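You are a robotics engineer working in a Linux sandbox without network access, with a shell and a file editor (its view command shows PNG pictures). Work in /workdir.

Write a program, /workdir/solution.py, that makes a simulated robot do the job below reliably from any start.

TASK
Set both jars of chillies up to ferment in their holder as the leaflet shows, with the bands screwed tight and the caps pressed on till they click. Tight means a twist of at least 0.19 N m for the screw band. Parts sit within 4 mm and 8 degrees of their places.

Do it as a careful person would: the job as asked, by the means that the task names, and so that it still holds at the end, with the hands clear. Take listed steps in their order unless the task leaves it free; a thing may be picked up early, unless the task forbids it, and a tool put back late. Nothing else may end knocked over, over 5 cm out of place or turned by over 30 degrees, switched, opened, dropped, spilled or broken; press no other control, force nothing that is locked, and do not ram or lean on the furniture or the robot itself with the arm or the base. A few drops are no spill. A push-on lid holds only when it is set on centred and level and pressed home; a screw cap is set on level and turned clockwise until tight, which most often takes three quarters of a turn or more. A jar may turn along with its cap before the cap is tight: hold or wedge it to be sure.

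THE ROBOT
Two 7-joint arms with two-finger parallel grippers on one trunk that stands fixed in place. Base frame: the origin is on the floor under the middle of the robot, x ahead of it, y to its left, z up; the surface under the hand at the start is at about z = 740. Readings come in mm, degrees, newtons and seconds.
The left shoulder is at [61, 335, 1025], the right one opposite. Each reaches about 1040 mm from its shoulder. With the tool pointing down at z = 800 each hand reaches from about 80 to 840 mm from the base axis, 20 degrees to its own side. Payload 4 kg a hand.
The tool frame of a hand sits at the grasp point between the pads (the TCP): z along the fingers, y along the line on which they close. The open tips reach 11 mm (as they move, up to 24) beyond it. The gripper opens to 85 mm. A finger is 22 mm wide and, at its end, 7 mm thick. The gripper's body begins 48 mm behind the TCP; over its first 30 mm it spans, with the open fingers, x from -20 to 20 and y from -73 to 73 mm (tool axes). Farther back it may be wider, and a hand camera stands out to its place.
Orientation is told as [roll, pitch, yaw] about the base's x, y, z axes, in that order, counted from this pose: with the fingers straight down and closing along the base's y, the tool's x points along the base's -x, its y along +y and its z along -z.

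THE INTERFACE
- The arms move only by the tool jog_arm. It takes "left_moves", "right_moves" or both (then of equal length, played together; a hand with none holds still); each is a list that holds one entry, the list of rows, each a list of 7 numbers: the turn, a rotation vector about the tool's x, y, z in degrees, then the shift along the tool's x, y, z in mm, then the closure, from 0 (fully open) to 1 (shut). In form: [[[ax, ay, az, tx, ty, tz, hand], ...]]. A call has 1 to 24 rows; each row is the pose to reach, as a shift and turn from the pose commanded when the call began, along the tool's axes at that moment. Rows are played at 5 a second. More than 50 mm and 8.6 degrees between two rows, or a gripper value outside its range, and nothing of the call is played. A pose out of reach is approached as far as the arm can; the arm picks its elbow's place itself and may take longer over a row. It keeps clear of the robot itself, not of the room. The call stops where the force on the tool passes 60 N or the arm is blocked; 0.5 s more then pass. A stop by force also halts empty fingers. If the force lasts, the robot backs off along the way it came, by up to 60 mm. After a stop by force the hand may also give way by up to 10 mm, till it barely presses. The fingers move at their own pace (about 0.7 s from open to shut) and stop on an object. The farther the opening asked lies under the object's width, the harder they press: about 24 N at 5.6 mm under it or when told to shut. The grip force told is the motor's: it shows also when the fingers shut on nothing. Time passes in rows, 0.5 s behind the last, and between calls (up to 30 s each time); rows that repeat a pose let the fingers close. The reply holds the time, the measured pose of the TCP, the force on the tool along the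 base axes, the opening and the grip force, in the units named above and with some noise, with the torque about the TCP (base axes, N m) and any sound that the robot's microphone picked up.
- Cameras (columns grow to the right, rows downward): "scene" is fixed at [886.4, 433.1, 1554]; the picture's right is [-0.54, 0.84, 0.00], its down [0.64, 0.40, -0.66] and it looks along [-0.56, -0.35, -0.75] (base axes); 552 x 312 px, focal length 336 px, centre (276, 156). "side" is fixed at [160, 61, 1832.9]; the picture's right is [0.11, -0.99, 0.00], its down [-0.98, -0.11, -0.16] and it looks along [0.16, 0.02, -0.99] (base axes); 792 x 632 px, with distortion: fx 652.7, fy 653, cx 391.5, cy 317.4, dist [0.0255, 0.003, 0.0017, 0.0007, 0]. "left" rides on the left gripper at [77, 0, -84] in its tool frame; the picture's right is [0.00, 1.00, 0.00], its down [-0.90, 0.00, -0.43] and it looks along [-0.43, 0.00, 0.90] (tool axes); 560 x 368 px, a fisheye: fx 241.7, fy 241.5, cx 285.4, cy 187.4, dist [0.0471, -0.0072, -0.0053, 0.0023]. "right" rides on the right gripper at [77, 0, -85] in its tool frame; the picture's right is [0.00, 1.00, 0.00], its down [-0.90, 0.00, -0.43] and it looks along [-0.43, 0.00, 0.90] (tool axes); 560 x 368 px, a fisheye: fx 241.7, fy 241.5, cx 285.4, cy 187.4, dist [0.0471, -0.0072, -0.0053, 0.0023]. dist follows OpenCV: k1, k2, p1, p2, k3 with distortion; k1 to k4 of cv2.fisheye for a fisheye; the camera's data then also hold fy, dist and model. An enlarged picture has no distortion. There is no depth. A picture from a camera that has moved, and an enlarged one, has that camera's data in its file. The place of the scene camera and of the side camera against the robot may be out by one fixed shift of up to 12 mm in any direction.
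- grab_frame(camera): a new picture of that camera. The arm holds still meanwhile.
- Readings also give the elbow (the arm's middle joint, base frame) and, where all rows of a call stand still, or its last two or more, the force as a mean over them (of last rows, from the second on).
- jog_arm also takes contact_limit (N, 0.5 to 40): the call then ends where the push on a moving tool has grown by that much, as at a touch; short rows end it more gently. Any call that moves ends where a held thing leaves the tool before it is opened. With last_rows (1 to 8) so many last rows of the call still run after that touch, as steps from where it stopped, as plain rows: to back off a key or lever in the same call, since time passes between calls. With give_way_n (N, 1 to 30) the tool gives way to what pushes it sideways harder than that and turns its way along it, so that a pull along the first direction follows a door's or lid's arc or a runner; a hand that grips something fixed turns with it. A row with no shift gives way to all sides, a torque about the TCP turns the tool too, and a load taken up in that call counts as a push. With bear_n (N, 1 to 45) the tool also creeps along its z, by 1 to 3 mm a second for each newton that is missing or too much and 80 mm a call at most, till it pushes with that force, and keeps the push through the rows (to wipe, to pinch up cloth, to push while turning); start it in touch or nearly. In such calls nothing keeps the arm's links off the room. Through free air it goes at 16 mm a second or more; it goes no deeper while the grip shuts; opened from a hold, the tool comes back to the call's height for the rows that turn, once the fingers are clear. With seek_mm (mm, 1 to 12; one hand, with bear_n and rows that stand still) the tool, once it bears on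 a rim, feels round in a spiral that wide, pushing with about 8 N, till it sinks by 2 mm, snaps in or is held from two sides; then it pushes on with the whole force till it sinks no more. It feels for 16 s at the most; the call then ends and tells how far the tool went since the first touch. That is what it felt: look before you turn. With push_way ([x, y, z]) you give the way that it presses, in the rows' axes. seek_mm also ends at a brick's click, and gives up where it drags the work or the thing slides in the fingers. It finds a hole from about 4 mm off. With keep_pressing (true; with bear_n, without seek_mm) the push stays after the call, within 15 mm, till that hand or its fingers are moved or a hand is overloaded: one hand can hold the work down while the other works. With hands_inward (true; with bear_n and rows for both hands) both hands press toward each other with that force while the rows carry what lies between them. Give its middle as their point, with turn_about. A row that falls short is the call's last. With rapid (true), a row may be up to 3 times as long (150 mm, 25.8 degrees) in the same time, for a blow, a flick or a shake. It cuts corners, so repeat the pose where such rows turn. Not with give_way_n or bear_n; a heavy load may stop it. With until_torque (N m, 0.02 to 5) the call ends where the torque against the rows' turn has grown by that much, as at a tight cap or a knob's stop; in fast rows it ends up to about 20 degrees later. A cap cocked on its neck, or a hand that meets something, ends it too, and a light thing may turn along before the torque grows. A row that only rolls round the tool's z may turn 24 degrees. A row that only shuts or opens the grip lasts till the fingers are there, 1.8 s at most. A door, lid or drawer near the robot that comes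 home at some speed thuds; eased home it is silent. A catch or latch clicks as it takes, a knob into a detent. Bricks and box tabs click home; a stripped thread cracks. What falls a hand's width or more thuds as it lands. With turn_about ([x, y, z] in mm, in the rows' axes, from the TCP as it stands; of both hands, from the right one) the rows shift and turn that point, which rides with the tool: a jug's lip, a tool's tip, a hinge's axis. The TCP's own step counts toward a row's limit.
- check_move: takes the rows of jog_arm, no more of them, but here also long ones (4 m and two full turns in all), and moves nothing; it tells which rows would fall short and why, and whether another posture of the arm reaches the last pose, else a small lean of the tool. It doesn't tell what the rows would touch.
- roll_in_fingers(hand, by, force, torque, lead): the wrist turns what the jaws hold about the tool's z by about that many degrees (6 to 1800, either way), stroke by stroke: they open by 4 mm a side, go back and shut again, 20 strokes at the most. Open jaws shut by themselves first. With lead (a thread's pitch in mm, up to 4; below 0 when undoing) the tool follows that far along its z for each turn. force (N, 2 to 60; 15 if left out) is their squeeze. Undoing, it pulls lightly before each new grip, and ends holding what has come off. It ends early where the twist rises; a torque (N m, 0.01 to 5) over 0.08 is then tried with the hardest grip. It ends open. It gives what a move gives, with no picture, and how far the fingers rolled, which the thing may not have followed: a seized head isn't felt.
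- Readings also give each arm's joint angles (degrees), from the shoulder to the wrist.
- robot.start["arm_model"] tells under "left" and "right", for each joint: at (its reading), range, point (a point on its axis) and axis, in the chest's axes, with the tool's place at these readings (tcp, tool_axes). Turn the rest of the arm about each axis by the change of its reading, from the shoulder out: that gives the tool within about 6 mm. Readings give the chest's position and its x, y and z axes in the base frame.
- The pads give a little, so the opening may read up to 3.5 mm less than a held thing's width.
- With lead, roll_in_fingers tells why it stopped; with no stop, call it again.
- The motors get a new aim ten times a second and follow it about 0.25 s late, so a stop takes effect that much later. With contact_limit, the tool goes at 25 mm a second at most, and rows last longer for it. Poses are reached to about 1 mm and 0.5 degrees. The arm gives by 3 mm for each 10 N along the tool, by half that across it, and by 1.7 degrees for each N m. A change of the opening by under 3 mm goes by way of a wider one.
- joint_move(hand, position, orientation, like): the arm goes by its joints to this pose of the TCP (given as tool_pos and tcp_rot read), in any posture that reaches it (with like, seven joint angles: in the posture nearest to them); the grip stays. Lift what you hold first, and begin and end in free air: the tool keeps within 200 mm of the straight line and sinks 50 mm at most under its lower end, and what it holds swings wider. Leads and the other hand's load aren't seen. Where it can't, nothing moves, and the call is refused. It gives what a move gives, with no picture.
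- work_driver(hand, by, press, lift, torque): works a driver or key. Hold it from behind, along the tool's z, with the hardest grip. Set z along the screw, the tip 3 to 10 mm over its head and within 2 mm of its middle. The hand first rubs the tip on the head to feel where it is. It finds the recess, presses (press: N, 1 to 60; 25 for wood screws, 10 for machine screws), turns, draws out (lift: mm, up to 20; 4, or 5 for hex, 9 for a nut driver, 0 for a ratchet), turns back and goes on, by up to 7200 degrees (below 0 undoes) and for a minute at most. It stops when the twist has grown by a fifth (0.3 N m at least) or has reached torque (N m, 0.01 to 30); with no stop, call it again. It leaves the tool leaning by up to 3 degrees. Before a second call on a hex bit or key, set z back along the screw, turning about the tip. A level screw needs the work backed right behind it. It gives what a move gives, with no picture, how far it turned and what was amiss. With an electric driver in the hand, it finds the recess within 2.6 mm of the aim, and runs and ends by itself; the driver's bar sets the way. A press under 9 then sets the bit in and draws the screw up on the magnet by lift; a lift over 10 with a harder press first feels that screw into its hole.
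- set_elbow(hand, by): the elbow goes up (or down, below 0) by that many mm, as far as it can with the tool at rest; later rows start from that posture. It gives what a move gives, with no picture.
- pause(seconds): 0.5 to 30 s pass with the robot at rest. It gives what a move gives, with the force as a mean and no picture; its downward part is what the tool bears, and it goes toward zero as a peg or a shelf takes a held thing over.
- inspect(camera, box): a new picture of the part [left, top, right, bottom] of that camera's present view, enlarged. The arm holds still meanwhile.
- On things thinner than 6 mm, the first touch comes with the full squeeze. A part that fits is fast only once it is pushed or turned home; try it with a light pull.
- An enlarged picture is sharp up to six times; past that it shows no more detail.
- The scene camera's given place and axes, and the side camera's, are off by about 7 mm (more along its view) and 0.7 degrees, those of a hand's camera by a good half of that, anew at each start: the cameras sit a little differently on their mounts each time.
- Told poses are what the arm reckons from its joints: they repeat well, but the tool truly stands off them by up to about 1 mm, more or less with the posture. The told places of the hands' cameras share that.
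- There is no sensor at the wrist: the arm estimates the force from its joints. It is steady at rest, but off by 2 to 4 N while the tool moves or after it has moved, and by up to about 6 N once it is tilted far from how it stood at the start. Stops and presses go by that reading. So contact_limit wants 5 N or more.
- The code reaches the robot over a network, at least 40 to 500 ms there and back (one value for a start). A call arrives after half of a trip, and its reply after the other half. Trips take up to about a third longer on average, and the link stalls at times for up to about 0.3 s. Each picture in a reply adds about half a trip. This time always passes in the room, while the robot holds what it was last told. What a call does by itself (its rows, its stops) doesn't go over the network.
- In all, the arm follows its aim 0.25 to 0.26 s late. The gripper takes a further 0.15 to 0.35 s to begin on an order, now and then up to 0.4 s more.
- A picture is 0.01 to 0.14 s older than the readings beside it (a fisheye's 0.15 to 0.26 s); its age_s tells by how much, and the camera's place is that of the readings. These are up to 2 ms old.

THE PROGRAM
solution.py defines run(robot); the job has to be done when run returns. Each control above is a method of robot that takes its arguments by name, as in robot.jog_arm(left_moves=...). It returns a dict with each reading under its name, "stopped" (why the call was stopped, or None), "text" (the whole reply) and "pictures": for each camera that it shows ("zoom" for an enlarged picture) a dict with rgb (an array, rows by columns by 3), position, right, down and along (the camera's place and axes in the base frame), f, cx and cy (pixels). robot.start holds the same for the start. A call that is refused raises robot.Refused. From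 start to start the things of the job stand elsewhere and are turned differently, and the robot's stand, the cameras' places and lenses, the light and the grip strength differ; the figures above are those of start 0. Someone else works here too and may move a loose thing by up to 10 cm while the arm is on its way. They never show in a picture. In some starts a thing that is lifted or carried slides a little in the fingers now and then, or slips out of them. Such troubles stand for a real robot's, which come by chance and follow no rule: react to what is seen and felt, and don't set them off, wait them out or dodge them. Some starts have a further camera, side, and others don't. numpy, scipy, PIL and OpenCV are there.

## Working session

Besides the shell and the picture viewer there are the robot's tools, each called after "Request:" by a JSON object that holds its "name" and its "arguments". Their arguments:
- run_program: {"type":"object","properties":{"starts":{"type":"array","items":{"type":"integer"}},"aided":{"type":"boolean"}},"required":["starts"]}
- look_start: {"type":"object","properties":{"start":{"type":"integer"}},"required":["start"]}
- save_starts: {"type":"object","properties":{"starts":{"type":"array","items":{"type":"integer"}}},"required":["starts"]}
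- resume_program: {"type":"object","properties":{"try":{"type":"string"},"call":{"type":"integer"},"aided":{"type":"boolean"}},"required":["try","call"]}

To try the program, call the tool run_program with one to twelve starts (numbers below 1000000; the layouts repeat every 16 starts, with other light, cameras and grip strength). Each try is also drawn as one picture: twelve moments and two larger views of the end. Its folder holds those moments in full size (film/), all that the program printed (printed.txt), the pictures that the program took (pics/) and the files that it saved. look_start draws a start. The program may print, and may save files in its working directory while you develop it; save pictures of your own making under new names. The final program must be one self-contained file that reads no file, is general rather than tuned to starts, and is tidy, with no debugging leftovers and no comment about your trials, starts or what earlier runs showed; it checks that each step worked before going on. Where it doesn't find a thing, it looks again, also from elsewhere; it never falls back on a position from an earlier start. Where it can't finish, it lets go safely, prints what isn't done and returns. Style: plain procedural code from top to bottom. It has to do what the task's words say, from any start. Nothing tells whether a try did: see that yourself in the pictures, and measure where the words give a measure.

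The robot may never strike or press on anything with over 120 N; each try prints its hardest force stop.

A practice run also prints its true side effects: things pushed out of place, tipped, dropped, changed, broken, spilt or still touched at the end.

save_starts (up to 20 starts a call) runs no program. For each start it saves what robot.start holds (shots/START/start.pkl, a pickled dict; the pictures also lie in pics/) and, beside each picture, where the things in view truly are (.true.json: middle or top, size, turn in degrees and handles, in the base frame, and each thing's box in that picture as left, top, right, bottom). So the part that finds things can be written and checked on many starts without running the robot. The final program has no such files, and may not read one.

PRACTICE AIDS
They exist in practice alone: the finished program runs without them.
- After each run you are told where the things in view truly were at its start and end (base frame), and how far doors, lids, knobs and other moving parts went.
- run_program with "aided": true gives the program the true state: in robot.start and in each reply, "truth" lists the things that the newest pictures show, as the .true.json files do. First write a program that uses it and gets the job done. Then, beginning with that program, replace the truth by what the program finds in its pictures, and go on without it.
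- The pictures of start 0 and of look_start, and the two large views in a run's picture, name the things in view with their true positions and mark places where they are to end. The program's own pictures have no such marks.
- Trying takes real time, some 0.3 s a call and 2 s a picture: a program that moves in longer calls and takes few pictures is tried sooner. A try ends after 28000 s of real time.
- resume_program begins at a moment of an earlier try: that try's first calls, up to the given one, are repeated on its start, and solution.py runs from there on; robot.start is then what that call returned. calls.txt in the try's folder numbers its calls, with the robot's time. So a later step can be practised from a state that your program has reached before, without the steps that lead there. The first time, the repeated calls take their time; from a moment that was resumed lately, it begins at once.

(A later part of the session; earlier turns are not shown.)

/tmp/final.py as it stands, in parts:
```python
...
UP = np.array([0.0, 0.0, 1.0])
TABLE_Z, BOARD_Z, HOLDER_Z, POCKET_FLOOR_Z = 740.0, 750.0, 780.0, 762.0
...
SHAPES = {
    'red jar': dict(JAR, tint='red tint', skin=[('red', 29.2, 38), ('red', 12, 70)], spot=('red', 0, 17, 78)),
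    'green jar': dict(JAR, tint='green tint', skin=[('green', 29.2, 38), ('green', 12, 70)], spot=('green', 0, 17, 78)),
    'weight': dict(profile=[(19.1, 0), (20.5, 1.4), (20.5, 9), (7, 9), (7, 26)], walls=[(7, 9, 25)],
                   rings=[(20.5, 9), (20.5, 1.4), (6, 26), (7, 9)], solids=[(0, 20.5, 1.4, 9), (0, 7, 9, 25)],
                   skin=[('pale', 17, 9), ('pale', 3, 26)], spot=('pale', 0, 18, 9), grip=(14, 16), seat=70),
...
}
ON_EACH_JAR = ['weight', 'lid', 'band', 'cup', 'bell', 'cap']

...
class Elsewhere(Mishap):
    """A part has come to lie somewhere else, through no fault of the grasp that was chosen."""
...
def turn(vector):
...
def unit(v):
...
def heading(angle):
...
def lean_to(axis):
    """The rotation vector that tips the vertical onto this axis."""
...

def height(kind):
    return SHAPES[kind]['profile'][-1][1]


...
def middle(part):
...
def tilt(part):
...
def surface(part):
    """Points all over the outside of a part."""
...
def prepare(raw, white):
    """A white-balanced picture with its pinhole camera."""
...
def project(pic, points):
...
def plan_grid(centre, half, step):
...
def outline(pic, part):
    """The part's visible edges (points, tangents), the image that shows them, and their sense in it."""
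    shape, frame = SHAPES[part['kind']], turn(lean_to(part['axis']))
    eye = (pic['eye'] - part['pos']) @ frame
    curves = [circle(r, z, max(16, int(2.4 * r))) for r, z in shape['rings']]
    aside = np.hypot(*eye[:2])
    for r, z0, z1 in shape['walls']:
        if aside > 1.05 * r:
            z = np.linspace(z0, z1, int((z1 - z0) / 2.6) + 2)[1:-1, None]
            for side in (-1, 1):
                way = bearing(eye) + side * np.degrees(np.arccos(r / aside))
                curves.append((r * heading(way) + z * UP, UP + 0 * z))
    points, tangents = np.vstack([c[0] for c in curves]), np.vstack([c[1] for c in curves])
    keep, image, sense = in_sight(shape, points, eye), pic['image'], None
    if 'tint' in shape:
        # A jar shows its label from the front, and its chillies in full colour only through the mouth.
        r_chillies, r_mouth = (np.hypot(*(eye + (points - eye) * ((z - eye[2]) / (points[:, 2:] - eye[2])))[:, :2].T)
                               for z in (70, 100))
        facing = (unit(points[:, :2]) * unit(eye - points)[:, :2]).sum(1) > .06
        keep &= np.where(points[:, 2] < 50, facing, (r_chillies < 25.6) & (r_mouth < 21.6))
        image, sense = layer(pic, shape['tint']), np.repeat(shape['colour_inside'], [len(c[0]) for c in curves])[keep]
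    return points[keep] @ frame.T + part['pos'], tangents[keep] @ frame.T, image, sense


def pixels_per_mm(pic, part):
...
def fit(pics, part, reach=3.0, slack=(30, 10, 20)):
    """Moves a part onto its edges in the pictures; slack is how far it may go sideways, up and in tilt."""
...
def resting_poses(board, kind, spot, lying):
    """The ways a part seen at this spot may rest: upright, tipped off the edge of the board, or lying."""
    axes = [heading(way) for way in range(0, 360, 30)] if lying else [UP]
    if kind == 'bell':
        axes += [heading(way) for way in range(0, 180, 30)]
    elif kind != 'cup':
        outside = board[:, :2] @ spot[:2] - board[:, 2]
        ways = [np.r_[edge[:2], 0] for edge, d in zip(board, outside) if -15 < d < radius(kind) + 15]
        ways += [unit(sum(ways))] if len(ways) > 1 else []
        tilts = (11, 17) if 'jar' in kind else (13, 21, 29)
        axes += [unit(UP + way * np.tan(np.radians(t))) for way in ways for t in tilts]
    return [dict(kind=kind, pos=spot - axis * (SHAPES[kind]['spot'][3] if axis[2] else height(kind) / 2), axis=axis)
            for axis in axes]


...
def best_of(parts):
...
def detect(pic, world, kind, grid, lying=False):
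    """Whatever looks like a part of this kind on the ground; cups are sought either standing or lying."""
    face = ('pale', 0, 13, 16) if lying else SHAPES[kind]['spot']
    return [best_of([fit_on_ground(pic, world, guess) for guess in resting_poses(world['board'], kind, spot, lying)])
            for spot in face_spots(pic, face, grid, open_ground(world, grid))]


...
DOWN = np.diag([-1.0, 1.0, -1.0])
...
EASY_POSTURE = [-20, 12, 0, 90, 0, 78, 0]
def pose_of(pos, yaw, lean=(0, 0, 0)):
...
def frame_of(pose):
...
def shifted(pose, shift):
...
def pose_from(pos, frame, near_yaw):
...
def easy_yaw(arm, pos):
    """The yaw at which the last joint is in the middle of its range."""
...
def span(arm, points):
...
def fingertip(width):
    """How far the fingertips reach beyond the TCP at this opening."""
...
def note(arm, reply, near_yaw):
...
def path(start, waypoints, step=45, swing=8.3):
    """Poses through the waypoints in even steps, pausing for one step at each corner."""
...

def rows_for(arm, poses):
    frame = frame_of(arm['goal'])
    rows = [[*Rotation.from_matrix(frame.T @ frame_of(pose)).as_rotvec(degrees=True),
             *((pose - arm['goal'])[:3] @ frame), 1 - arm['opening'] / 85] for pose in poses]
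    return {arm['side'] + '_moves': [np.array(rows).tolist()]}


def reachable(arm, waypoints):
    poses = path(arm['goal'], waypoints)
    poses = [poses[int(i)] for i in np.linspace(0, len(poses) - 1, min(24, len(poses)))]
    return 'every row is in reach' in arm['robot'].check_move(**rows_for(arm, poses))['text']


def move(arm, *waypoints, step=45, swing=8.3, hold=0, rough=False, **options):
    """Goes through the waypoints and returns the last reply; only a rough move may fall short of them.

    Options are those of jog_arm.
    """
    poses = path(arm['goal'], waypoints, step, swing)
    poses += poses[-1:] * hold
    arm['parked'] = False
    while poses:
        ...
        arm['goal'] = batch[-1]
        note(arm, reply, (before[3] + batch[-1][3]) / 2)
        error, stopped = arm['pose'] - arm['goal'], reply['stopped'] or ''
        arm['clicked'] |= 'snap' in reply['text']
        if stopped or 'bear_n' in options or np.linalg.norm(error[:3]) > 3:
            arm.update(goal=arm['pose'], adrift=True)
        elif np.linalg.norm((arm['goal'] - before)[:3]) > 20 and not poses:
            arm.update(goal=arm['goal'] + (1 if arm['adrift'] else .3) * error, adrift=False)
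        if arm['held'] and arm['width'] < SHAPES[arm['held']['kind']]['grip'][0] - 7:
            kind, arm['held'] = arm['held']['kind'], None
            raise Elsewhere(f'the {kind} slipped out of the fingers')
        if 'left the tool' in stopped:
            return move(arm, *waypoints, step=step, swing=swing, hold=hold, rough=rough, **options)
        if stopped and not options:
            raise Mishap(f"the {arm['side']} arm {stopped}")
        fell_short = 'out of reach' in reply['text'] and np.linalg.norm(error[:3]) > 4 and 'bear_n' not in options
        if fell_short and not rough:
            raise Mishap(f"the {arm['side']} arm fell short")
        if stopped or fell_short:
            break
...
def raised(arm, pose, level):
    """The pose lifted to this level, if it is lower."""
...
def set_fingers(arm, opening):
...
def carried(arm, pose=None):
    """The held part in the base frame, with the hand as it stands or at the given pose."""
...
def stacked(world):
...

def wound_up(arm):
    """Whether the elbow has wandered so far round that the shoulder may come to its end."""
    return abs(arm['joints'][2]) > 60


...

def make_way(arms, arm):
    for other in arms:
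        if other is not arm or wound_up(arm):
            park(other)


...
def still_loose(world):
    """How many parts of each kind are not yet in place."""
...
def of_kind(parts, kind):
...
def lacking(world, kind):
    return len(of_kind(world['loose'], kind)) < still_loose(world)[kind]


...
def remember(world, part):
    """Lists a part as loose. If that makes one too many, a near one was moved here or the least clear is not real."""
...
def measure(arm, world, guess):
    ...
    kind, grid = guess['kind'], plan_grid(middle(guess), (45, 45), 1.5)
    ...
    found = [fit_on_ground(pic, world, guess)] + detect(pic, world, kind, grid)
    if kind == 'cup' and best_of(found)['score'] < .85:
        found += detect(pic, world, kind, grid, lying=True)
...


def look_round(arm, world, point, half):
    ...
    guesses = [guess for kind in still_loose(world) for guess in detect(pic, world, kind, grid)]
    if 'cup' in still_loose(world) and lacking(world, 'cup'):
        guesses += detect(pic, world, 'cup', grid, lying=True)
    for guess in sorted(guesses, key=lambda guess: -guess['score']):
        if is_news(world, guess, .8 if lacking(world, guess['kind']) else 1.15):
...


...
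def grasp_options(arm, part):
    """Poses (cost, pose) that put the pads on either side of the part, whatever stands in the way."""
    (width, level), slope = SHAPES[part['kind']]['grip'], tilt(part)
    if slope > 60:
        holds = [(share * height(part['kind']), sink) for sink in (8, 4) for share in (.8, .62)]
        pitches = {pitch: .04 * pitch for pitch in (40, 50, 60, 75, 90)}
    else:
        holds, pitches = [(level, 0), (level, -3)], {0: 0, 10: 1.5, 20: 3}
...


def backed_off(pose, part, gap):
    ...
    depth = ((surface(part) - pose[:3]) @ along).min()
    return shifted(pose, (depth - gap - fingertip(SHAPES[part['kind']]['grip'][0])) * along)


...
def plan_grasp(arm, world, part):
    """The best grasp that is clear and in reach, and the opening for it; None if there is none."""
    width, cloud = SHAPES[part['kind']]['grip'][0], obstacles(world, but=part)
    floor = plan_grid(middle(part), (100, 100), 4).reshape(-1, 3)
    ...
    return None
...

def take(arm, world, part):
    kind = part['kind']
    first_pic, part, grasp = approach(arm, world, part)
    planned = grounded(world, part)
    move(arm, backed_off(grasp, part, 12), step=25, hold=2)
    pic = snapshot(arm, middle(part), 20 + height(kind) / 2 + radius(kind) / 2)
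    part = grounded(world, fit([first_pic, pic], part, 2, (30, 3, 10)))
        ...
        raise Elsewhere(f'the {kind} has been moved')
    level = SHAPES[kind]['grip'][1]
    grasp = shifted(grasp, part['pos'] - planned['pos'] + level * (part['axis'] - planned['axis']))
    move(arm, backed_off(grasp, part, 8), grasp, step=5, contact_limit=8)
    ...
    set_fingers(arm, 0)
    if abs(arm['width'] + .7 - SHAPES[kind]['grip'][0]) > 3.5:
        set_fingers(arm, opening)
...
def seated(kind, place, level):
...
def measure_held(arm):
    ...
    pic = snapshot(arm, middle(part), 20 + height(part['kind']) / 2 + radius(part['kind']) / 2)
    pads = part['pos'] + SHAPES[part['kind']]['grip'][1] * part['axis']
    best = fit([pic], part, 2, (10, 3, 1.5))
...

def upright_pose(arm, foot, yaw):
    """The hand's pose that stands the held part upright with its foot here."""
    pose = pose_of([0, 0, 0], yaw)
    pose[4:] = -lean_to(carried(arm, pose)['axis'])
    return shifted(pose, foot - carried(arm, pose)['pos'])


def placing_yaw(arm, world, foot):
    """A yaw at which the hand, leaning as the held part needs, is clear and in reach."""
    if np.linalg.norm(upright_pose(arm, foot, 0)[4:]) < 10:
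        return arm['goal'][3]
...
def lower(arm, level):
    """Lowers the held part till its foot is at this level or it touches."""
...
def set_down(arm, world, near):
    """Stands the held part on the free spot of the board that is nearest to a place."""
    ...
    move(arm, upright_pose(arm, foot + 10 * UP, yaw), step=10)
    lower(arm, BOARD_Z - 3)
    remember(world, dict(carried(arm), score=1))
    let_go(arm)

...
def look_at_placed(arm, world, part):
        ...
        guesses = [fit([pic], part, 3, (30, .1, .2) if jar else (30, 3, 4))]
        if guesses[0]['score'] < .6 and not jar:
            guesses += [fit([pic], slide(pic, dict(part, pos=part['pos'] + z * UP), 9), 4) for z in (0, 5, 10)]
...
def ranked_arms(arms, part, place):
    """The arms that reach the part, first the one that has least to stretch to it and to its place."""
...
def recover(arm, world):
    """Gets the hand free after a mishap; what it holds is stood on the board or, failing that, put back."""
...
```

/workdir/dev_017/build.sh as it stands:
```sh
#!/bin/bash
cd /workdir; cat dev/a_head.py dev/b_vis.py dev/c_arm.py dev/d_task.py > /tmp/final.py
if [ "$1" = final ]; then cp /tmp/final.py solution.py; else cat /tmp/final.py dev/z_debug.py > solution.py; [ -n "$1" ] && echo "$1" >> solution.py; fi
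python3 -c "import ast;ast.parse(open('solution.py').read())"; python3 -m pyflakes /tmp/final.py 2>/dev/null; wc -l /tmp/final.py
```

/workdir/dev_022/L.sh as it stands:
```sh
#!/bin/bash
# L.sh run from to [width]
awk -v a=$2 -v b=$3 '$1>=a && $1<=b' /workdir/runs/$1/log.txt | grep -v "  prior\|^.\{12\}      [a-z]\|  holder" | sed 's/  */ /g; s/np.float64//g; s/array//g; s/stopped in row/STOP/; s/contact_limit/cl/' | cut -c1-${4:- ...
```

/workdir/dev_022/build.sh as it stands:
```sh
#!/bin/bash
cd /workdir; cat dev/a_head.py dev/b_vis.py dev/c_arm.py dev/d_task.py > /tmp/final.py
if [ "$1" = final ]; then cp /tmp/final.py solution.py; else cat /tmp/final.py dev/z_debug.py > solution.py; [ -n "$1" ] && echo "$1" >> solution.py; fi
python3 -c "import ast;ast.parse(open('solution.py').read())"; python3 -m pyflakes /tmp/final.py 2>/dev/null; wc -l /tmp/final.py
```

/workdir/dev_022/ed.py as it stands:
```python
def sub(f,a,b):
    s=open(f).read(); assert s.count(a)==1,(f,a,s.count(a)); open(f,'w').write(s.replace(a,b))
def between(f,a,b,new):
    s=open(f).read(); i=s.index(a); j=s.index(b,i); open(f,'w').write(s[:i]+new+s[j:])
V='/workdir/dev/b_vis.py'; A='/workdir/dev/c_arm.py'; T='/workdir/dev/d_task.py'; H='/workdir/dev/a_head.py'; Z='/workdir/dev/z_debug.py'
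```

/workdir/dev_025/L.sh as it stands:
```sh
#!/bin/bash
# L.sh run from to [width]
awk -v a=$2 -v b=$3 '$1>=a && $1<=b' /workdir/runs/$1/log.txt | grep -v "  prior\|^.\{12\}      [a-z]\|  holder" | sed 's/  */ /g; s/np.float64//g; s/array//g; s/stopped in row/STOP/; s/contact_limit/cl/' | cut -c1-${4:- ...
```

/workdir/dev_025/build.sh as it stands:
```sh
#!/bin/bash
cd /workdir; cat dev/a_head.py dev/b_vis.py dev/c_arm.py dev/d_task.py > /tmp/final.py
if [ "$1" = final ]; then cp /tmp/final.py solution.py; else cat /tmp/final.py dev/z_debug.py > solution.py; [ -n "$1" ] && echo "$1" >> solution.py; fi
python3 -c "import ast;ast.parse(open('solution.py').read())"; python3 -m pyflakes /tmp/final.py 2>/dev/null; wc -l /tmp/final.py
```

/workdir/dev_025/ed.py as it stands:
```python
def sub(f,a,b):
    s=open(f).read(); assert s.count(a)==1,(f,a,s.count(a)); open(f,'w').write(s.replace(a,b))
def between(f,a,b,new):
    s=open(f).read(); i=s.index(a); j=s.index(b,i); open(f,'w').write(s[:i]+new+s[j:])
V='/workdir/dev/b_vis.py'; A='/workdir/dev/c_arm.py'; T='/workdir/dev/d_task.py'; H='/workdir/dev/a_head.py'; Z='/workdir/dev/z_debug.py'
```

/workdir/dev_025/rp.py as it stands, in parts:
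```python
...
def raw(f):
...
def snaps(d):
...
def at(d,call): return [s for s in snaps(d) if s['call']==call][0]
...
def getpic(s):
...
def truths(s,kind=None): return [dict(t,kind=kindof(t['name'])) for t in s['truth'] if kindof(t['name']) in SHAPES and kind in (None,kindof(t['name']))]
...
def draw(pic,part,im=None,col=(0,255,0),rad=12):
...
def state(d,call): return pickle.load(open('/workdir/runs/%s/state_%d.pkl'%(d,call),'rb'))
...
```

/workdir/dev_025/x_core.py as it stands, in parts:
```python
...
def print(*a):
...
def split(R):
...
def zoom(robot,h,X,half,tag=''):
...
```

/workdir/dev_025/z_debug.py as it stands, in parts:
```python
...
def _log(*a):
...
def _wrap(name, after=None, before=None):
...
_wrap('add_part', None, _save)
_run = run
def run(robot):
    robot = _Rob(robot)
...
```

```bash
cd /workdir && cat > /tmp/t.py <<'EOF'
exec(open('/workdir/dev/rp.py').read())
last=None
for s in snaps('027_start167'):
    if 149<s['call']<330:
        T={t['kind']:(t['centre'],t['yaw']) for t in truths(s) if np.hypot(t['centre'][0]-520,t['centre'][1]-15)<9 and t['kind'] in('weight','red jar','lid')}
        if T and T!=last: print(s['call'],s['by'],T); last=T
EOF
python3 /tmp/t.py | cut -c1-200; dev/L.sh 027_start167 204 245 150 | grep -v "MEAS\|loose\|grasp\|CLOSE"; for r in 022 024; do python3 dev/wd.py $r; done
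```

```text
158 look_at_placed {'red jar': ([519.0, 15.0, 812.0], -67.0), 'weight': ([520.0, 15.0, 845.0], 147.0)}
220 look_at_placed {'red jar': ([519.0, 15.0, 812.0], -67.0), 'weight': ([520.0, 15.0, 845.0], 147.0), 'lid': ([520.0, 14.0, 868.0], 1.0)}
240 look_at_placed {'red jar': ([520.0, 14.0, 812.0], -67.0), 'weight': ([520.0, 12.0, 845.0], 147.0), 'lid': ([520.0, 15.0, 868.0], 1.0)}
255 look_at_placed {'red jar': ([519.0, 14.0, 812.0], -70.0), 'weight': ([520.0, 12.0, 845.0], 145.0), 'lid': ([520.0, 15.0, 868.0], -2.0)}
274 measure {'red jar': ([520.0, 15.0, 812.0], -71.0), 'weight': ([519.0, 12.0, 845.0], 145.0), 'lid': ([520.0, 15.0, 868.0], -3.0)}
 206 320.2 mv l [ 522.2 336.8 809.8 -179.9 0.3 0. ] e [ 0.8 0.7 -0.2] F [-2.5, 1.5, 1.3] Tz 0.17 w 38.1 
 208 322.4 mv l [ 521.8 336.3 786.1 -179.9 0.3 0. ] e [0.4 0.2 0.3] F [-2.1, 0.7, -0.8] Tz 0.18 w 38.1 {'cl': 8} 
 209 323.8 mv l [ 521.9 336.3 786.3 -179.9 0.3 0. ] e F [-1.9, 0.7, 0.0] Tz 0.14 w 19.9 
 210 324.9 mv l [ 522. 336.7 816.8 -179.9 0.3 0. ] e [0.5 0.6 0.9] F [-0.6, 2.0, -2.5] Tz 0.05 w 19.9 
 211 329.0 mv l [ 481.4 13.8 936.6 -180.3 -0.1 0.1] e [-0.2 -0.3 0.2] F [-1.0, 1.3, -0.1] Tz 0.1 w 19.9 
 212 329.0 HELD lid [481. 14.4 900.7] tilt 0.4 score 0.99 | err [-2. 0.5 0.7] tilt 0 yaw 1.0 tool [-0.4 -0.7 35.9] [ 0.2 -0.1]
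 213 329.0 TARGET [518.2 14.6] pocket [518.2 14.6]
 214 331.4 mv l [ 518.3 14. 923.5 -179.9 0.1 -0.5] e [-0.1 0.2 0.6] F [-2.0, 0.7, -0.4] Tz 0.2 w 19.9 
 215 332.5 mv l [ 518.2 14.3 902.9 -179.9 0.2 -0.5] e [-0.2 0.5 -0. ] F [-1.3, 0.9, 1.2] Tz 0.11 w 19.9 
 216 334.5 mv l [ 518.3 14.2 892.2 -179.9 0.1 -0.5] e [-0. 0.2 3.3] F [0.1, 1.5, 1.5] Tz 0.21 w 19.9 {'cl': 6} STOP 5 (left hand): the force on the to
 216 334.5 LOWER above 3.3 foot [518.2 14.9 94.3]
 217 336.4 mv l [ 518.3 14.2 892.2 -179.9 0.1 -0.5] e F [0.2, 1.3, 1.1] Tz 0.21 w 33.9 
 218 337.6 mv l [ 518.3 14.2 927.4 -179.9 0.1 -0.3] e [0. 0. 0.2] F [-0.5, 1.1, 0.3] Tz -0.09 w 33.9 
 219 339.3 mv l [ 503.2 14.2 948. -179.9 0.2 -0.2] e [ 0.2 -0.3 -0.5] F [-1.4, 1.0, -0.2] Tz 0.1 w 33.9 
 220 339.3 PLACED lid [518.3 14.3 856.1] tilt 0.3 score 0.99 | err [-1.6 0.4 0.1] tilt 0 yaw 1.0 shift [ 0.2 -0.2 0.1]
 220 339.3 ===== red jar band
 222 343.1 mv l [ 560.8 242.3 857.5 -180. -0.1 0. ] e [ 0.6 -0.3 -0.5] F [-0.3, 1.2, -0.3] Tz 0.09 w 73.8 
 226 346.1 mv l [ 558.9 242.1 797.8 -180. -0.1 0. ] e [ 0.2 -0.7 -0.7] F [0.3, 3.4, 0.2] Tz 0.19 w 73.8 
 228 348.4 mv l [ 558.4 243. 772.2 -180. -0.1 0. ] e [-0.4 -0.1 -0.5] F [-0.4, 2.9, 0.0] Tz 0.25 w 73.8 {'cl': 8} 
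 229 350.6 mv l [ 558.5 243. 772.6 -180. -0.1 -0. ] e F [-0.6, 2.6, -0.2] Tz 0.1 w 56.7 
 230 351.7 mv l [ 558.8 243. 803. -180.1 0.1 0.3] e [ 0.2 -0.1 0.4] F [0.2, 2.2, -0.4] Tz 0.03 w 56.7 
 231 355.2 mv l [ 479.4 15. 940.4 -180.1 0.1 0.3] e [-0.8 0.4 -0.2] F [-2.4, 1.5, -0.1] Tz 0.19 w 56.7 
 232 355.2 HELD band [479.6 15.6 919. ] tilt 0.2 score 0.89 | err [-1.4 0.6 1. ] tilt 0 yaw 116.0 tool [ 0.3 -0.6 21.4] [-0.2 0. ]
 233 355.2 TARGET [518.6 14.2] pocket [518.2 14.6]
 234 357.6 mv l [ 518.4 14. 926.5 -180.1 0.1 0.3] e [0.1 0.3 0.1] F [0.1, 2.2, -0.3] Tz 0.14 w 56.7 
 235 358.7 mv l [ 518.2 13.9 906.9 -180.1 0.1 0.2] e [-0.1 0.2 0.5] F [-0.7, 1.3, -0.1] Tz 0.11 w 56.7 
 236 361.7 mv l [ 518.4 14.2 880.6 -180.1 0. 0.2] e [0.1 0.5 4.6] F [-1.3, 2.5, 1.6] Tz 0.16 w 56.7 {'cl': 6} STOP 11 (left hand): the force on the to
 236 361.7 LOWER above 4.2 foot [518.6 14.8 97.2]
 237 363.1 mv l [ 518. 13.2 880.5 -180.1 0. 0.2] e F [-0.9, 1.4, 0.7] Tz 0.11 w 70.0 
 238 364.4 mv l [ 517.9 13.9 915.9 -180.1 0. 0.2] e [-0.5 -0.3 0.3] F [-2.5, -0.1, 1.1] Tz -0.07 w 70.0 
 239 366.1 mv l [ 503.6 14.2 942. -180.1 -0.1 0.1] e [ 0.2 -0.1 -0.5] F [-2.4, 3.7, -1.1] Tz 0.09 w 70.0 
 240 366.1 PLACED band [518.3 14.4 858.1] tilt 0.2 score 0.98 | err [-1.7 0.4 0.1] tilt 0 yaw 116.0 shift [-0.2 0.1 0.1]
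 241 368.0 mv l [ 518.8 14. 905.6 -180.1 -0.2 -0.3] e [ 0.5 -0.4 -0.1] F [-1.7, 3.2, 0.7] Tz 0.12 w 72.1 
 242 370.1 mv l [517.9 13.9 905.4 -87.8 0. -0.1] e [-0.6 -0.4 -0.3] F [-1.9, 1.3, 0.5] Tz -0.05 w 72.1 
 243 371.7 mv l [518.5 14.5 879.8 -88.1 0. -0.1] e [ 0.2 0.1 -0.9] F [0.6, 2.8, 0.6] Tz 0.1 w 72.1 
 244 373.9 mv l [518.9 14.5 880.2 -88.1 0. -0. ] e F [1.3, 2.8, 0.6] Tz 0.11 w 56.7 
 245 381.3 mv l [ 519.8 14.1 877.1 -342.8 -0. -0.2] e [ 1.4 -0.3 -3.4] F [-1.8, 3.0, 7.9] Tz 0.13 w 56.7 {'bear_n': 8} 
start128 r 132(rweight):[-1, -1] 263(gband):[-1, 0]
start130 g 151(gweight):[0, 0] 277(gband):[0, 1]
start131 r 162(rweight):[0, 0] 244(rband):[1, -1]
start133 g 153(gweight):[0, 0] 293(gcup):[0, -1]
start137 g 151(gweight):[0, -1] 273(gband):[0, 0] 308(gcup):[0, -1]
start138 r 145(rweight):[-1, 0] 257(rband):[-1, -1]
start140 r 142(rweight):[0, -1] 235(rband):[-1, -1] 286(rband):[0, 2] 338(rband):[0, -1] 383(gband):[1, 1]
start141 r 129(rweight):[1, 2] 229(rband):[0, 0] 244(rband):[0, 1]
start113 r 143(rweight):[0, 0] 237(rband):[1, 0]
start113 g 164(gweight):[-2, -2] 288(gband):[-2, -2]
start129 r 132(rweight):[-1, 0] 249(gband):[-1, 0]
start129 g 153(gweight):[0, 0] 300(gcup):[-1, 0]
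start140 g 169(gweight):[-1, 0] 337(gcup):[-1, 0]
start142 g 167(gweight):[0, 2] 296(gband):[1, 3]
start143 r 144(rweight):[0, 0] 261(gband):[-1, 1]
start143 g 165(gweight):[-1, -1] 312(gcup):[-1, -1]
start144 r 140(rweight):[1, 0] 223(rband):[2, 0] 257(gband):[1, -1]
start148 r 156(rweight):[1, 0] 254(rband):[2, 1]
```

```bash
cd /workdir && cat > /tmp/t.py <<'EOF'
exec(open('/workdir/dev/rp.py').read())
out=[]
for s in snaps('022_start136'):
    for t in truths(s,'lid'):
        if (t.get('tilt') or 0)>100:
            pic=getpic(s); u=project(pic,np.array(t['centre'])); sc=pic['f']/np.linalg.norm(pic['eye']-t['centre']); im=pic['rgb']
            if 30<u[0]<im.shape[1]-30 and 30<u[1]<im.shape[0]-30:
                h=int(45*sc); x,y=u.astype(int)
                out.append((sc,s['call'],t['tilt'],t['centre'],cv2.resize(cv2.copyMakeBorder(im,h,h,h,h,cv2.BORDER_CONSTANT)[y:y+2*h,x:x+2*h],(300,300))))
out.sort(key=lambda o:-o[0]); print([o[:4] for o in out[:5]])
cv2.imwrite('/tmp/m.png',np.hstack([o[-1] for o in out[:5]])[:,:,::-1])
EOF
python3 /tmp/t.py; grep -h "slipped" runs/0*/printed.txt | sed 's/\[[0-9]*\] //; s/^[a-z]* jar: //' | sort | uniq -c; ls -d runs/01[3-9]* runs/02* | wc -l
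```

```text
[(np.float64(3.143936412608507), 111, 135, [358.0, 91.0, 765.0]), (np.float64(3.143217880341253), 110, 135, [358.0, 91.0, 765.0]), (np.float64(2.741649657782799), 143, 135, [358.0, 91.0, 765.0]), (np.float64(2.0682373358408532), 131, 135, [358.0, 91.0, 765.0]), (np.float64(1.623931378889038), 289, 135, [358.0, 91.0, 765.0])]
      1 the cap slipped out of the fingers
      1 the cup slipped out of the fingers
      2 the green jar slipped out of the fingers
      1 the red jar slipped out of the fingers
      2 the weight slipped out of the fingers
90
```

View /tmp/m.png

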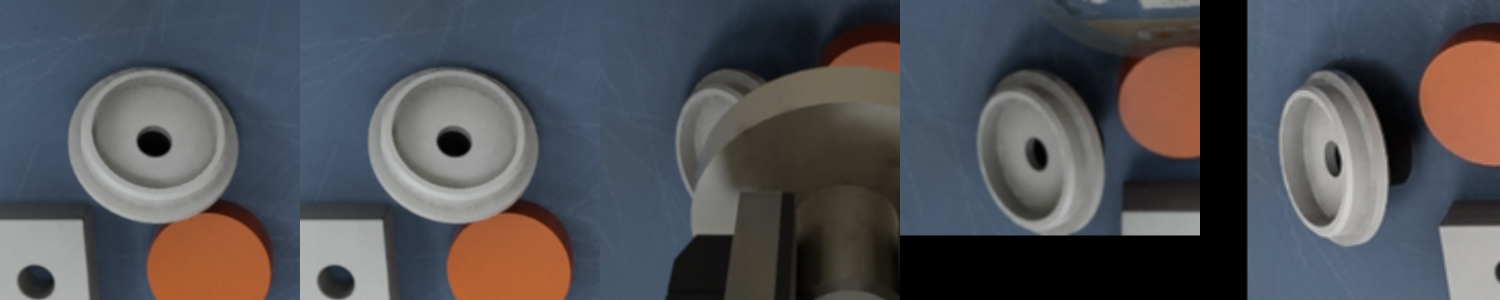

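```bash
cd /workdir && cat > /tmp/e.py <<'EOF'
exec(open('/workdir/dev/ed.py').read())
sub(H,"""ON_EACH_JAR = [""","""# A weight or lid that has fallen over rests on its rim and knob at this tilt; it shows its underside.
OVERTURNED = {
    'weight': dict(SHAPES['weight'], tilt=128, grip=(41, 5), skin=[('pale', 12, 0)],
                   rings=[(20.5, 9), (20.5, 1.4), (19.1, 0), (6, 26)], solids=[(0, 20.5, 1.4, 9), (0, 7, 9, 25)]),
    'lid': dict(SHAPES['lid'], tilt=134, grip=(49, 7.5), skin=[('pale', 12, 6)],
                rings=[(24.4, 9), (24.4, 6), (20.7, 0), (18.5, 0), (5, 6)], solids=[(0, 24.4, 6, 9), (18.5, 20.7, 0, 6)]),
}
ON_EACH_JAR = [""")
sub(H,"""def height(kind):""","""def shape_of(part):
    return (OVERTURNED if part.get('overturned') else SHAPES)[part['kind']]


def height(kind):""")
s=open(V).read(); assert s.count("shape, frame = SHAPES[part['kind']], ")==2
open(V,'w').write(s.replace("shape, frame = SHAPES[part['kind']], ","shape, frame = shape_of(part), "))
sub(V,"""    axes = [heading(way) for way in range(0, 360, 30)] if lying else [UP]
""","""    if lying and kind in OVERTURNED:
        axes = [turn(OVERTURNED[kind]['tilt'] * heading(way)) @ UP for way in range(0, 360, 30)]
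        return [dict(kind=kind, pos=spot - 5 * axis, axis=axis, overturned=True) for axis in axes]
    axes = [heading(way) for way in range(0, 360, 30)] if lying else [UP]
""")
sub(V,"on the ground; cups are sought either standing or lying.","on the ground, either standing or lying.")
sub(A,"""SHAPES[arm['held']['kind']]['grip'][0] - 7""","""shape_of(arm['held'])['grip'][0] - 7""")
between(A,"def rows_for(","def move(",'''def rows_for(arm, poses):
    """The rows of a call; their turns go on past half a revolution."""
    frame, rows = frame_of(arm['goal']), []
    for pose in poses:
        spin = Rotation.from_matrix(frame.T @ frame_of(pose)).as_rotvec(degrees=True)
        if rows and np.linalg.norm(spin - rows[-1][:3]) > 180:
            spin -= 360 * unit(spin)
        rows.append([*spin, *((pose - arm['goal'])[:3] @ frame), 1 - arm['opening'] / 85])
    return {arm['side'] + '_moves': [np.array(rows).tolist()]}


def reachable(arm, waypoints):
    poses = path(arm['goal'], waypoints)
    poses = [poses[int(i)] for i in np.linspace(0, len(poses) - 1, min(24, len(poses)))]
    return 'every row is in reach' in arm['robot'].check_move(**rows_for(arm, poses))['text']


''')
between(A,"def wound_up(","def make_way(",'''def wound_up(arm, limit):
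    """Whether the upper arm has turned so far that the elbow swings wide and the shoulder nears its end."""
    return abs(arm['joints'][2]) > limit


def unwind(arm):
    """Takes up the easy posture where the hand is."""
    place = arm['goal'][:3]
    easy = easy_yaw(arm, place)
    try:
        note(arm, arm['robot'].joint_move(hand=arm['side'], position=place.tolist(), like=EASY_POSTURE,
                                          orientation=[0, 0, float((easy + 180) % 360 - 180)]), easy)
        arm.update(goal=arm['pose'], adrift=True)
    except arm['robot'].Refused as trouble:
        print(f"The {arm['side']} arm keeps its posture: {trouble}")


def park(arm):
    """Takes the hand out of the other's way; the arm is unwound before its elbow can swing out over the table's end."""
    if not arm['parked']:
        for aside in (np.clip(arm['sign'] * arm['goal'][1], 320, 470), 470):
            place, goal = np.array([430.0, aside * arm['sign'], 1080]), arm['goal']
            easy = easy_yaw(arm, place)
            move(arm, raised(arm, goal, 1040), pose_of(place, np.clip(goal[3], easy - 120, easy + 120)), rough=True)
            if aside < 470 and wound_up(arm, 45) or wound_up(arm, 60):
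                unwind(arm)
        arm['parked'] = True


''')
sub(A,"if other is not arm or wound_up(arm):","if other is not arm or wound_up(arm, 60):")
sub(T,"return len(of_kind(world['loose'], kind)) < still_loose(world)[kind]","return len(of_kind(world['loose'], kind)) < still_loose(world).get(kind, 0)")
sub(T,"""    if kind == 'cup' and best_of(found)['score'] < .85:""","""    if (kind == 'cup' or guess.get('overturned')) and best_of(found)['score'] < .85:""")
sub(T,"""    if 'cup' in still_loose(world) and lacking(world, 'cup'):
        guesses += detect(pic, world, 'cup', grid, lying=True)
""","""    for kind in ['cup', *OVERTURNED] if stacked(world) else ['cup']:
        if lacking(world, kind):
            guesses += detect(pic, world, kind, grid, lying=True)
""")
sub(T,"""SHAPES[part['kind']]['grip'], tilt(part)
    if slope > 60:
        holds = [(share * height(part['kind']), sink) for sink in (8, 4) for share in (.8, .62)]
        pitches = {pitch: .04 * pitch for pitch in (40, 50, 60, 75, 90)}
""","""shape_of(part)['grip'], tilt(part)
    if slope > 60:
        levels = [level] if part.get('overturned') else [share * height(part['kind']) for share in (.8, .62)]
        holds = [(level, sink) for sink in (8, 4) for level in levels]
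        pitches = {slope - lean: .04 * (90 - lean) for lean in (50, 40, 30, 15, 0)}
""")
sub(T,"fingertip(SHAPES[part['kind']]['grip'][0])) * along","fingertip(shape_of(part)['grip'][0])) * along")
sub(T,"width, cloud = SHAPES[part['kind']]['grip'][0], ","width, cloud = shape_of(part)['grip'][0], ")
sub(T,"    level = SHAPES[kind]['grip'][1]\n","    width, level = shape_of(part)['grip']\n")
sub(T,"abs(arm['width'] + .7 - SHAPES[kind]['grip'][0]) > 3.5","abs(arm['width'] + .7 - width) > 3.5")
sub(T,"pads = part['pos'] + SHAPES[part['kind']]['grip'][1]","pads = part['pos'] + shape_of(part)['grip'][1]")
between(T,"def upright_pose(","def placing_yaw(",'''def upright_pose(arm, foot, yaw):
    """The hand's pose that stands the held part upright with its foot here; an overturned one goes most of the way."""
    pose = pose_of([0, 0, 0], yaw)
    lean = -lean_to(carried(arm, pose)['axis'])
    pose[4:] = unit(lean) * min(np.linalg.norm(lean), 55) if arm['held'].get('overturned') else lean
    part = carried(arm, pose)
    return shifted(pose, foot - [*part['pos'][:2], surface(part)[:, 2].min()])


''')
sub(T,"""    kind, arm['held'] = arm['held']['kind'], None
    set_fingers(arm, SHAPES[kind]['grip'][0] + (5 if kind == 'weight' else 14))
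""","""    shape, arm['held'] = shape_of(arm['held']), None
    set_fingers(arm, shape['grip'][0] + (5 if shape is SHAPES['weight'] else 14))
""")
sub(T,"""    lower(arm, BOARD_Z - 3)
    remember(world, dict(carried(arm), score=1))
""","""    lower(arm, BOARD_Z - 3)
    remember(world, dict(seated(arm['held']['kind'], carried(arm)['pos'], BOARD_Z), score=1))
""")
sub(T,"guesses[0]['score'] < .6 and not jar","guesses[0]['score'] < .9 and not jar")
sub(T,"""    take(arm, world, part)
    if span(arm, place) > 680:
""","""    take(arm, world, part)
    if arm['held'].get('overturned'):
        set_down(arm, world, part['pos'])
        raise Elsewhere(f'the {kind} had fallen over and is stood up on the board')
    if span(arm, place) > 680:
""")
EOF
python3 /tmp/e.py && dev/build.sh && awk 'length>120' /tmp/final.py; cat > /tmp/t.py <<'EOF'
exec(open('/workdir/dev/rp.py').read())
ims=[]
W=state('027_start163',sorted(int(f.split('_')[-1][:-4]) for f in glob.glob('runs/027_start163/state*'))[2])
# lid
d='022_start136'; world=state(d,sorted(int(f.split('_')[-1][:-4]) for f in glob.glob('runs/'+d+'/state*'))[0])[1]
for s in snaps(d):
    for t in truths(s,'lid'):
        if (t.get('tilt') or 0)>100 and (s['call'] in (110,143) or s['by']=='look_round' and s['call']<330):
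            pic=getpic(s); t0=time.time()
            F=detect(pic,world,'lid',plan_grid(t['centre'],(45,45),2),lying=True)
            if F:
                b=best_of(F); print(s['call'],s['by'],'%.1f px/mm'%pixels_per_mm(pic,b),'%.2f %.2f'%(b['edges'],b['score']),middle(b)-t['centre'],'%.0f'%tilt(b),'%.1fs'%(time.time()-t0))
                if s['call'] in (110,143):
                    b=fit([pic],b,1.3,(30,3,10)); u=project(pic,middle(b)).astype(int); h=int(40*pixels_per_mm(pic,b))
                    ims.append(cv2.resize(cv2.copyMakeBorder(draw(pic,b),h,h,h,h,cv2.BORDER_CONSTANT)[u[1]:u[1]+2*h,u[0]:u[0]+2*h],(350,350)))
print('weight')
arm=W[0][0]
for f in sorted(glob.glob('runs/026_start163/pics/*zoom.png')):
    n=int(f.split('/')[-1].split('_')[0]); r=raw(f)
    pic=prepare(r,arm['white']); c=np.array([553,297,763.]); u=project(pic,c)
    if 150<n<350 and 30<u[0]<r['rgb'].shape[1]-30 and 30<u[1]<r['rgb'].shape[0]-30:
        F=detect(pic,W[1],'weight',plan_grid(c,(45,45),2),lying=True)
        if F:
            b=best_of(F); print(n,'%.1f %.2f %.2f'%(pixels_per_mm(pic,b),b['edges'],b['score']),middle(b).round(),'%.0f'%tilt(b),end=' | ')
            if n in (191,322):
                b=fit([pic],b,1.3,(30,3,10)); u=project(pic,middle(b)).astype(int); h=int(40*pixels_per_mm(pic,b)); pic['rgb']=r['rgb']
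                ims.append(cv2.resize(cv2.copyMakeBorder(draw(pic,b),h,h,h,h,cv2.BORDER_CONSTANT)[u[1]:u[1]+2*h,u[0]:u[0]+2*h],(350,350)))
cv2.imwrite('/tmp/m.png',np.hstack(ims)[:,:,::-1])
EOF
python3 /tmp/t.py
```

```text
1600 /tmp/final.py
                rings=[(24.4, 9), (24.4, 6), (20.7, 0), (18.5, 0), (5, 6)], solids=[(0, 24.4, 6, 9), (18.5, 20.7, 0, 6)]),
109 look_round 0.6 px/mm 0.79 0.76 [-0.49  0.75 -0.09] 139 1.6s
110 measure 3.1 px/mm 0.75 0.72 [ 0.89 -1.14 -1.22] 134 1.2s
116 look_round 0.4 px/mm 0.75 0.72 [2.41 2.67 1.32] 133 0.9s
135 look_round 0.4 px/mm 0.56 0.53 [-2.52  2.9  -0.34] 136 1.0s
143 measure_held 2.8 px/mm 0.46 0.39 [ 1.97 -1.09  0.16] 139 0.6s
155 look_round 0.2 px/mm 0.55 0.52 [-44.62 -50.75  -0.07] 137 0.3s
174 look_round 0.4 px/mm 0.73 0.62 [-23.66 -48.42  -0.17] 138 1.2s
194 look_round 0.5 px/mm 0.78 0.75 [5.33 1.   0.52] 134 1.5s
198 look_round 0.6 px/mm 0.78 0.75 [ 1.48 -0.25  0.17] 138 1.3s
200 look_round 0.5 px/mm 0.83 0.80 [ 1.11 -0.68  1.15] 128 0.7s
203 look_round 0.5 px/mm 0.85 0.82 [-0.9  -0.73  0.09] 135 0.8s
205 look_round 0.4 px/mm 0.63 0.60 [-34.54 -52.23   0.51] 132 0.7s
209 look_round 0.5 px/mm 0.81 0.78 [-3.38  0.08 -0.25] 135 1.1s
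212 look_round 0.5 px/mm 0.87 0.84 [ 1.15 -0.55 -0.27] 136 1.5s
214 look_round 0.5 px/mm 0.88 0.85 [-0.4   0.41 -0.62] 139 1.3s
216 look_round 0.4 px/mm 0.78 0.75 [1.9  2.19 1.08] 132 0.7s
220 look_round 0.6 px/mm 0.87 0.84 [0.21 1.   0.24] 136 1.3s
223 look_round 0.3 px/mm 0.73 0.61 [-28.64 -54.01  -0.03] 139 0.7s
228 look_round 0.6 px/mm 0.93 0.90 [-0.71 -0.19 -0.21] 137 1.9s
281 look_round 0.4 px/mm 0.39 0.28 [-27.1  -45.43   0.78] 132 0.5s
301 look_round 0.5 px/mm 0.68 0.65 [ 2.93 -0.33  1.55] 135 2.5s
321 look_round 0.5 px/mm 0.49 0.46 [-5.41 -2.46  0.54] 133 1.6s
325 look_round 0.5 px/mm 0.37 0.34 [-34.79 -42.9   -0.02] 136 0.7s
329 look_round 0.6 px/mm 0.47 0.44 [-31.11 -38.68   0.03] 135 1.4s
weight
158 0.6 0.91 0.88 [552. 291. 763.] 129 | 159 2.6 0.92 0.87 [552. 291. 761.] 130 | 161 2.5 0.57 0.54 [554. 282. 763.] 127 | 164 0.5 0.89 0.86 [551. 294. 764.] 127 | 169 0.4 0.78 0.75 [554. 297. 763.] 127 | 172 0.3 0.73 0.70 [555. 303. 764.] 125 | 181 0.5 0.89 0.86 [553. 300. 764.] 130 | 185 0.5 0.98 0.95 [553. 302. 763.] 131 | 186 1.8 0.68 0.65 [553. 303. 763.] 129 | 187 1.8 0.53 0.50 [554. 345. 764.] 129 | 189 0.6 0.93 0.90 [554. 302. 764.] 126 | 191 3.3 0.94 0.89 [555. 302. 761.] 130 | 193 0.4 0.90 0.87 [552. 293. 763.] 131 | 198 0.5 0.83 0.80 [562. 299. 763.] 129 | 202 0.3 0.73 0.70 [551. 301. 764.] 125 | 211 0.5 0.93 0.90 [554. 299. 763.] 131 | 236 0.4 0.80 0.77 [547. 312. 764.] 127 | 239 0.3 0.60 0.57 [555. 324. 763.] 129 | 246 0.6 0.93 0.90 [552. 292. 763.] 129 | 249 2.6 0.91 0.86 [551. 291. 761.] 130 | 251 0.5 0.89 0.86 [551. 293. 764.] 127 | 252 2.7 0.57 0.54 [551. 293. 763.] 128 | 253 2.7 0.53 0.50 [551. 293. 763.] 129 | 256 0.5 0.98 0.95 [554. 302. 763.] 131 | 257 1.9 0.50 0.47 [555. 338. 764.] 125 | 259 0.6 0.89 0.86 [555. 301. 764.] 127 | 270 0.5 0.87 0.84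 [553. 299. 764.] 130 | 272 0.3 0.74 0.71 [551. 300. 764.] 125 | 280 0.5 0.93 0.90 [554. 300. 763.] 131 | 283 0.4 0.87 0.84 [547. 305. 763.] 128 | 287 0.5 0.88 0.85 [564. 295. 763.] 133 | 288 2.5 0.93 0.90 [554. 301. 762.] 130 | 304 1.5 0.89 0.85 [548. 297. 761.] 129 | 315 0.6 0.92 0.89 [552. 291. 763.] 129 | 317 2.6 0.88 0.83 [552. 291. 761.] 130 | 318 2.6 0.90 0.84 [552. 291. 761.] 130 | 321 0.5 0.89 0.86 [551. 293. 764.] 127 | 322 2.7 0.52 0.49 [551. 293. 763.] 128 | 327 0.5 0.87 0.84 [548. 273. 765.] 121 | 331 0.3 0.80 0.77 [545. 319. 763.] 131 | 339 0.5 0.87 0.84 [553. 299. 763.] 130 | 343 0.5 0.96 0.93 [553. 303. 763.] 131 | 344 1.9 0.57 0.54 [545. 347. 764.] 128 | 346 0.6 0.93 0.90 [554. 302. 764.] 127 | 348 3.3 0.94 0.89 [554. 302. 761.] 130 | 
```

View /tmp/m.png

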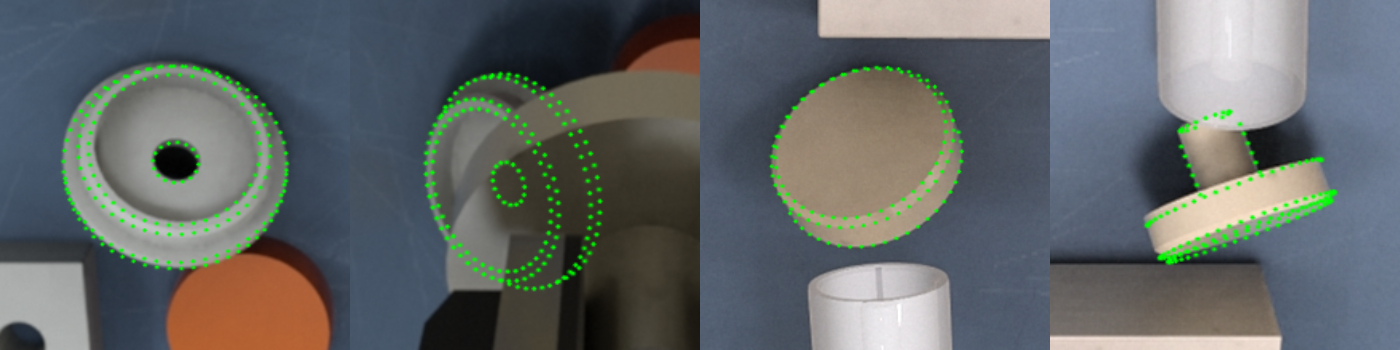

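```bash
cd /workdir && cat > /tmp/t.py <<'EOF'
exec(open('/workdir/dev/rp.py').read())
d='022_start136'; world=state(d,sorted(int(f.split('_')[-1][:-4]) for f in glob.glob('runs/'+d+'/state*'))[0])[1]
R=[]
P=[getpic(at(d,c)) for c in (110,131)]
b=best_of(detect(P[0],world,'lid',plan_grid((358,91),(45,45),2),lying=True))
for ro in (19.6,20,20.4,20.8):
  for ri in (17,17.4,17.8,18.2):
    for rb in (4.6,5):
        OVERTURNED['lid'].update(rings=[(24.4, 9), (24.4, 6), (ro, 0), (ri, 0), (rb, 6)], solids=[(0, 24.4, 6, 9), (ri, ro, 0, 6)])
        f=fit(P[:1],b,3,(30,3,10)); R.append((round(f['edges'],2),ro,ri,rb,round(tilt(f)),(middle(f)-[358,91,765]).round(1).tolist()))
for r in sorted(R)[::-1][:6]: print(r)
EOF
python3 /tmp/t.py
```

```text
(np.float64(0.91), 20, 18.2, 5, 134, [0.4, -0.6, -1.4])
(np.float64(0.91), 20, 17.8, 5, 135, [0.5, -0.3, -0.9])
(np.float64(0.9), 20, 18.2, 4.6, 133, [0.4, -0.6, -1.1])
(np.float64(0.9), 20, 17.8, 4.6, 135, [0.5, -0.3, -0.8])
(np.float64(0.9), 19.6, 17.8, 5, 135, [0.7, 0.0, -0.1])
(np.float64(0.9), 19.6, 17.8, 4.6, 135, [0.7, 0.0, 0.0])
```

```bash
cd /workdir && cat > /tmp/e.py <<'EOF'
exec(open('/workdir/dev/ed.py').read())
between(H,"OVERTURNED = {","ON_EACH_JAR = [","""OVERTURNED = {
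    'weight': dict(SHAPES['weight'], tilt=128, grip=(41, 5), skin=[('pale', 12, 0), ('pale', 20.5, 5)],
                   rings=[(20.5, 9), (20.5, 1.4), (19.1, 0), (6, 26)]),
    'lid': dict(SHAPES['lid'], tilt=134, grip=(49, 7.5), skin=[('pale', 12, 6), ('pale', 20, 3)],
                rings=[(24.4, 9), (24.4, 6), (19.9, 0), (17.9, 0), (4.8, 6)],
                solids=[(0, 24.4, 6, 9), (0, 10, 9, 24), (17.9, 19.9, 0, 6)]),
}
""")
sub(T,"""    if slope > 60:
        levels = [level] if part.get('overturned') else [share * height(part['kind']) for share in (.8, .62)]
        holds = [(level, sink) for sink in (8, 4) for level in levels]
        pitches = {slope - lean: .04 * (90 - lean) for lean in (50, 40, 30, 15, 0)}
""","""    if part.get('overturned'):
        holds, pitches = [(level, 8), (level, 4)], {slope - lean: .04 * (50 - lean) for lean in (50, 40, 30)}
    elif slope > 60:
        holds = [(share * height(part['kind']), sink) for sink in (8, 4) for share in (.8, .62)]
        pitches = {pitch: .04 * pitch for pitch in (40, 50, 60, 75, 90)}
""")
sub(T,"min(np.linalg.norm(lean), 55)","min(np.linalg.norm(lean), 40)")
sub(Z,"_run = run\n",'''def _topple(arms, world, part):
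    global grasp_options, measure_held
    real, kind = (grasp_options, measure_held), part['kind']
    def opts(arm, part):
        w, level = SHAPES[kind]['grip']
        for spin in range(0, 360, 15):
            for P in (-40, 40):
                frame = turn(lean_to(part['axis'])) @ turn(spin * UP) @ DOWN @ turn([0, P, 0])
                pos = part['pos'] + 19.5 * part['axis'] - (fingertip(w) - 2) * frame[:, 2]
                pose = pose_from(pos, frame, easy_yaw(arm, pos))
                if frame[2, 0] < 0 and abs(pose[3] - easy_yaw(arm, pos)) < 120: yield .002 * abs(pose[3] - arm['goal'][3]), pose
    grasp_options, measure_held = opts, lambda arm: None
    arm = ranked_arms(arms, part, part['pos'])[0]
    try:
        make_way(arms, arm); take(arm, world, part)
        held = arm['held']; axis = np.array([-np.sign(held['axis'][0]) * np.sin(np.radians(70)), 0, -np.cos(np.radians(70))])
        arm['held'] = dict(held, axis=axis, pos=held['pos'] + 7 * held['axis'] - 24 * axis)
        set_down(arm, world, part['pos']); _log('TOPPLED', kind)
    except Mishap as e: _log('TOPPLE FAILED', e); recover(arm, world)
    grasp_options, measure_held = real
def _maybe_topple(arms, world, stack, kind):
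    if kind in _TOPPLE:
        _TOPPLE.remove(kind)
        for part in of_kind(world['loose'], kind): _topple(arms, world, part)
    if kind == 'band' and _STOP: raise SystemExit
_wrap('add_part', None, _maybe_topple)
_TOPPLE, _STOP = [], False
_run = run
''')
EOF
python3 /tmp/e.py && dev/build.sh "_TOPPLE, _STOP = ['weight','lid'], True" && awk 'length>120' /tmp/final.py
```

```text
1602 /tmp/final.py
```

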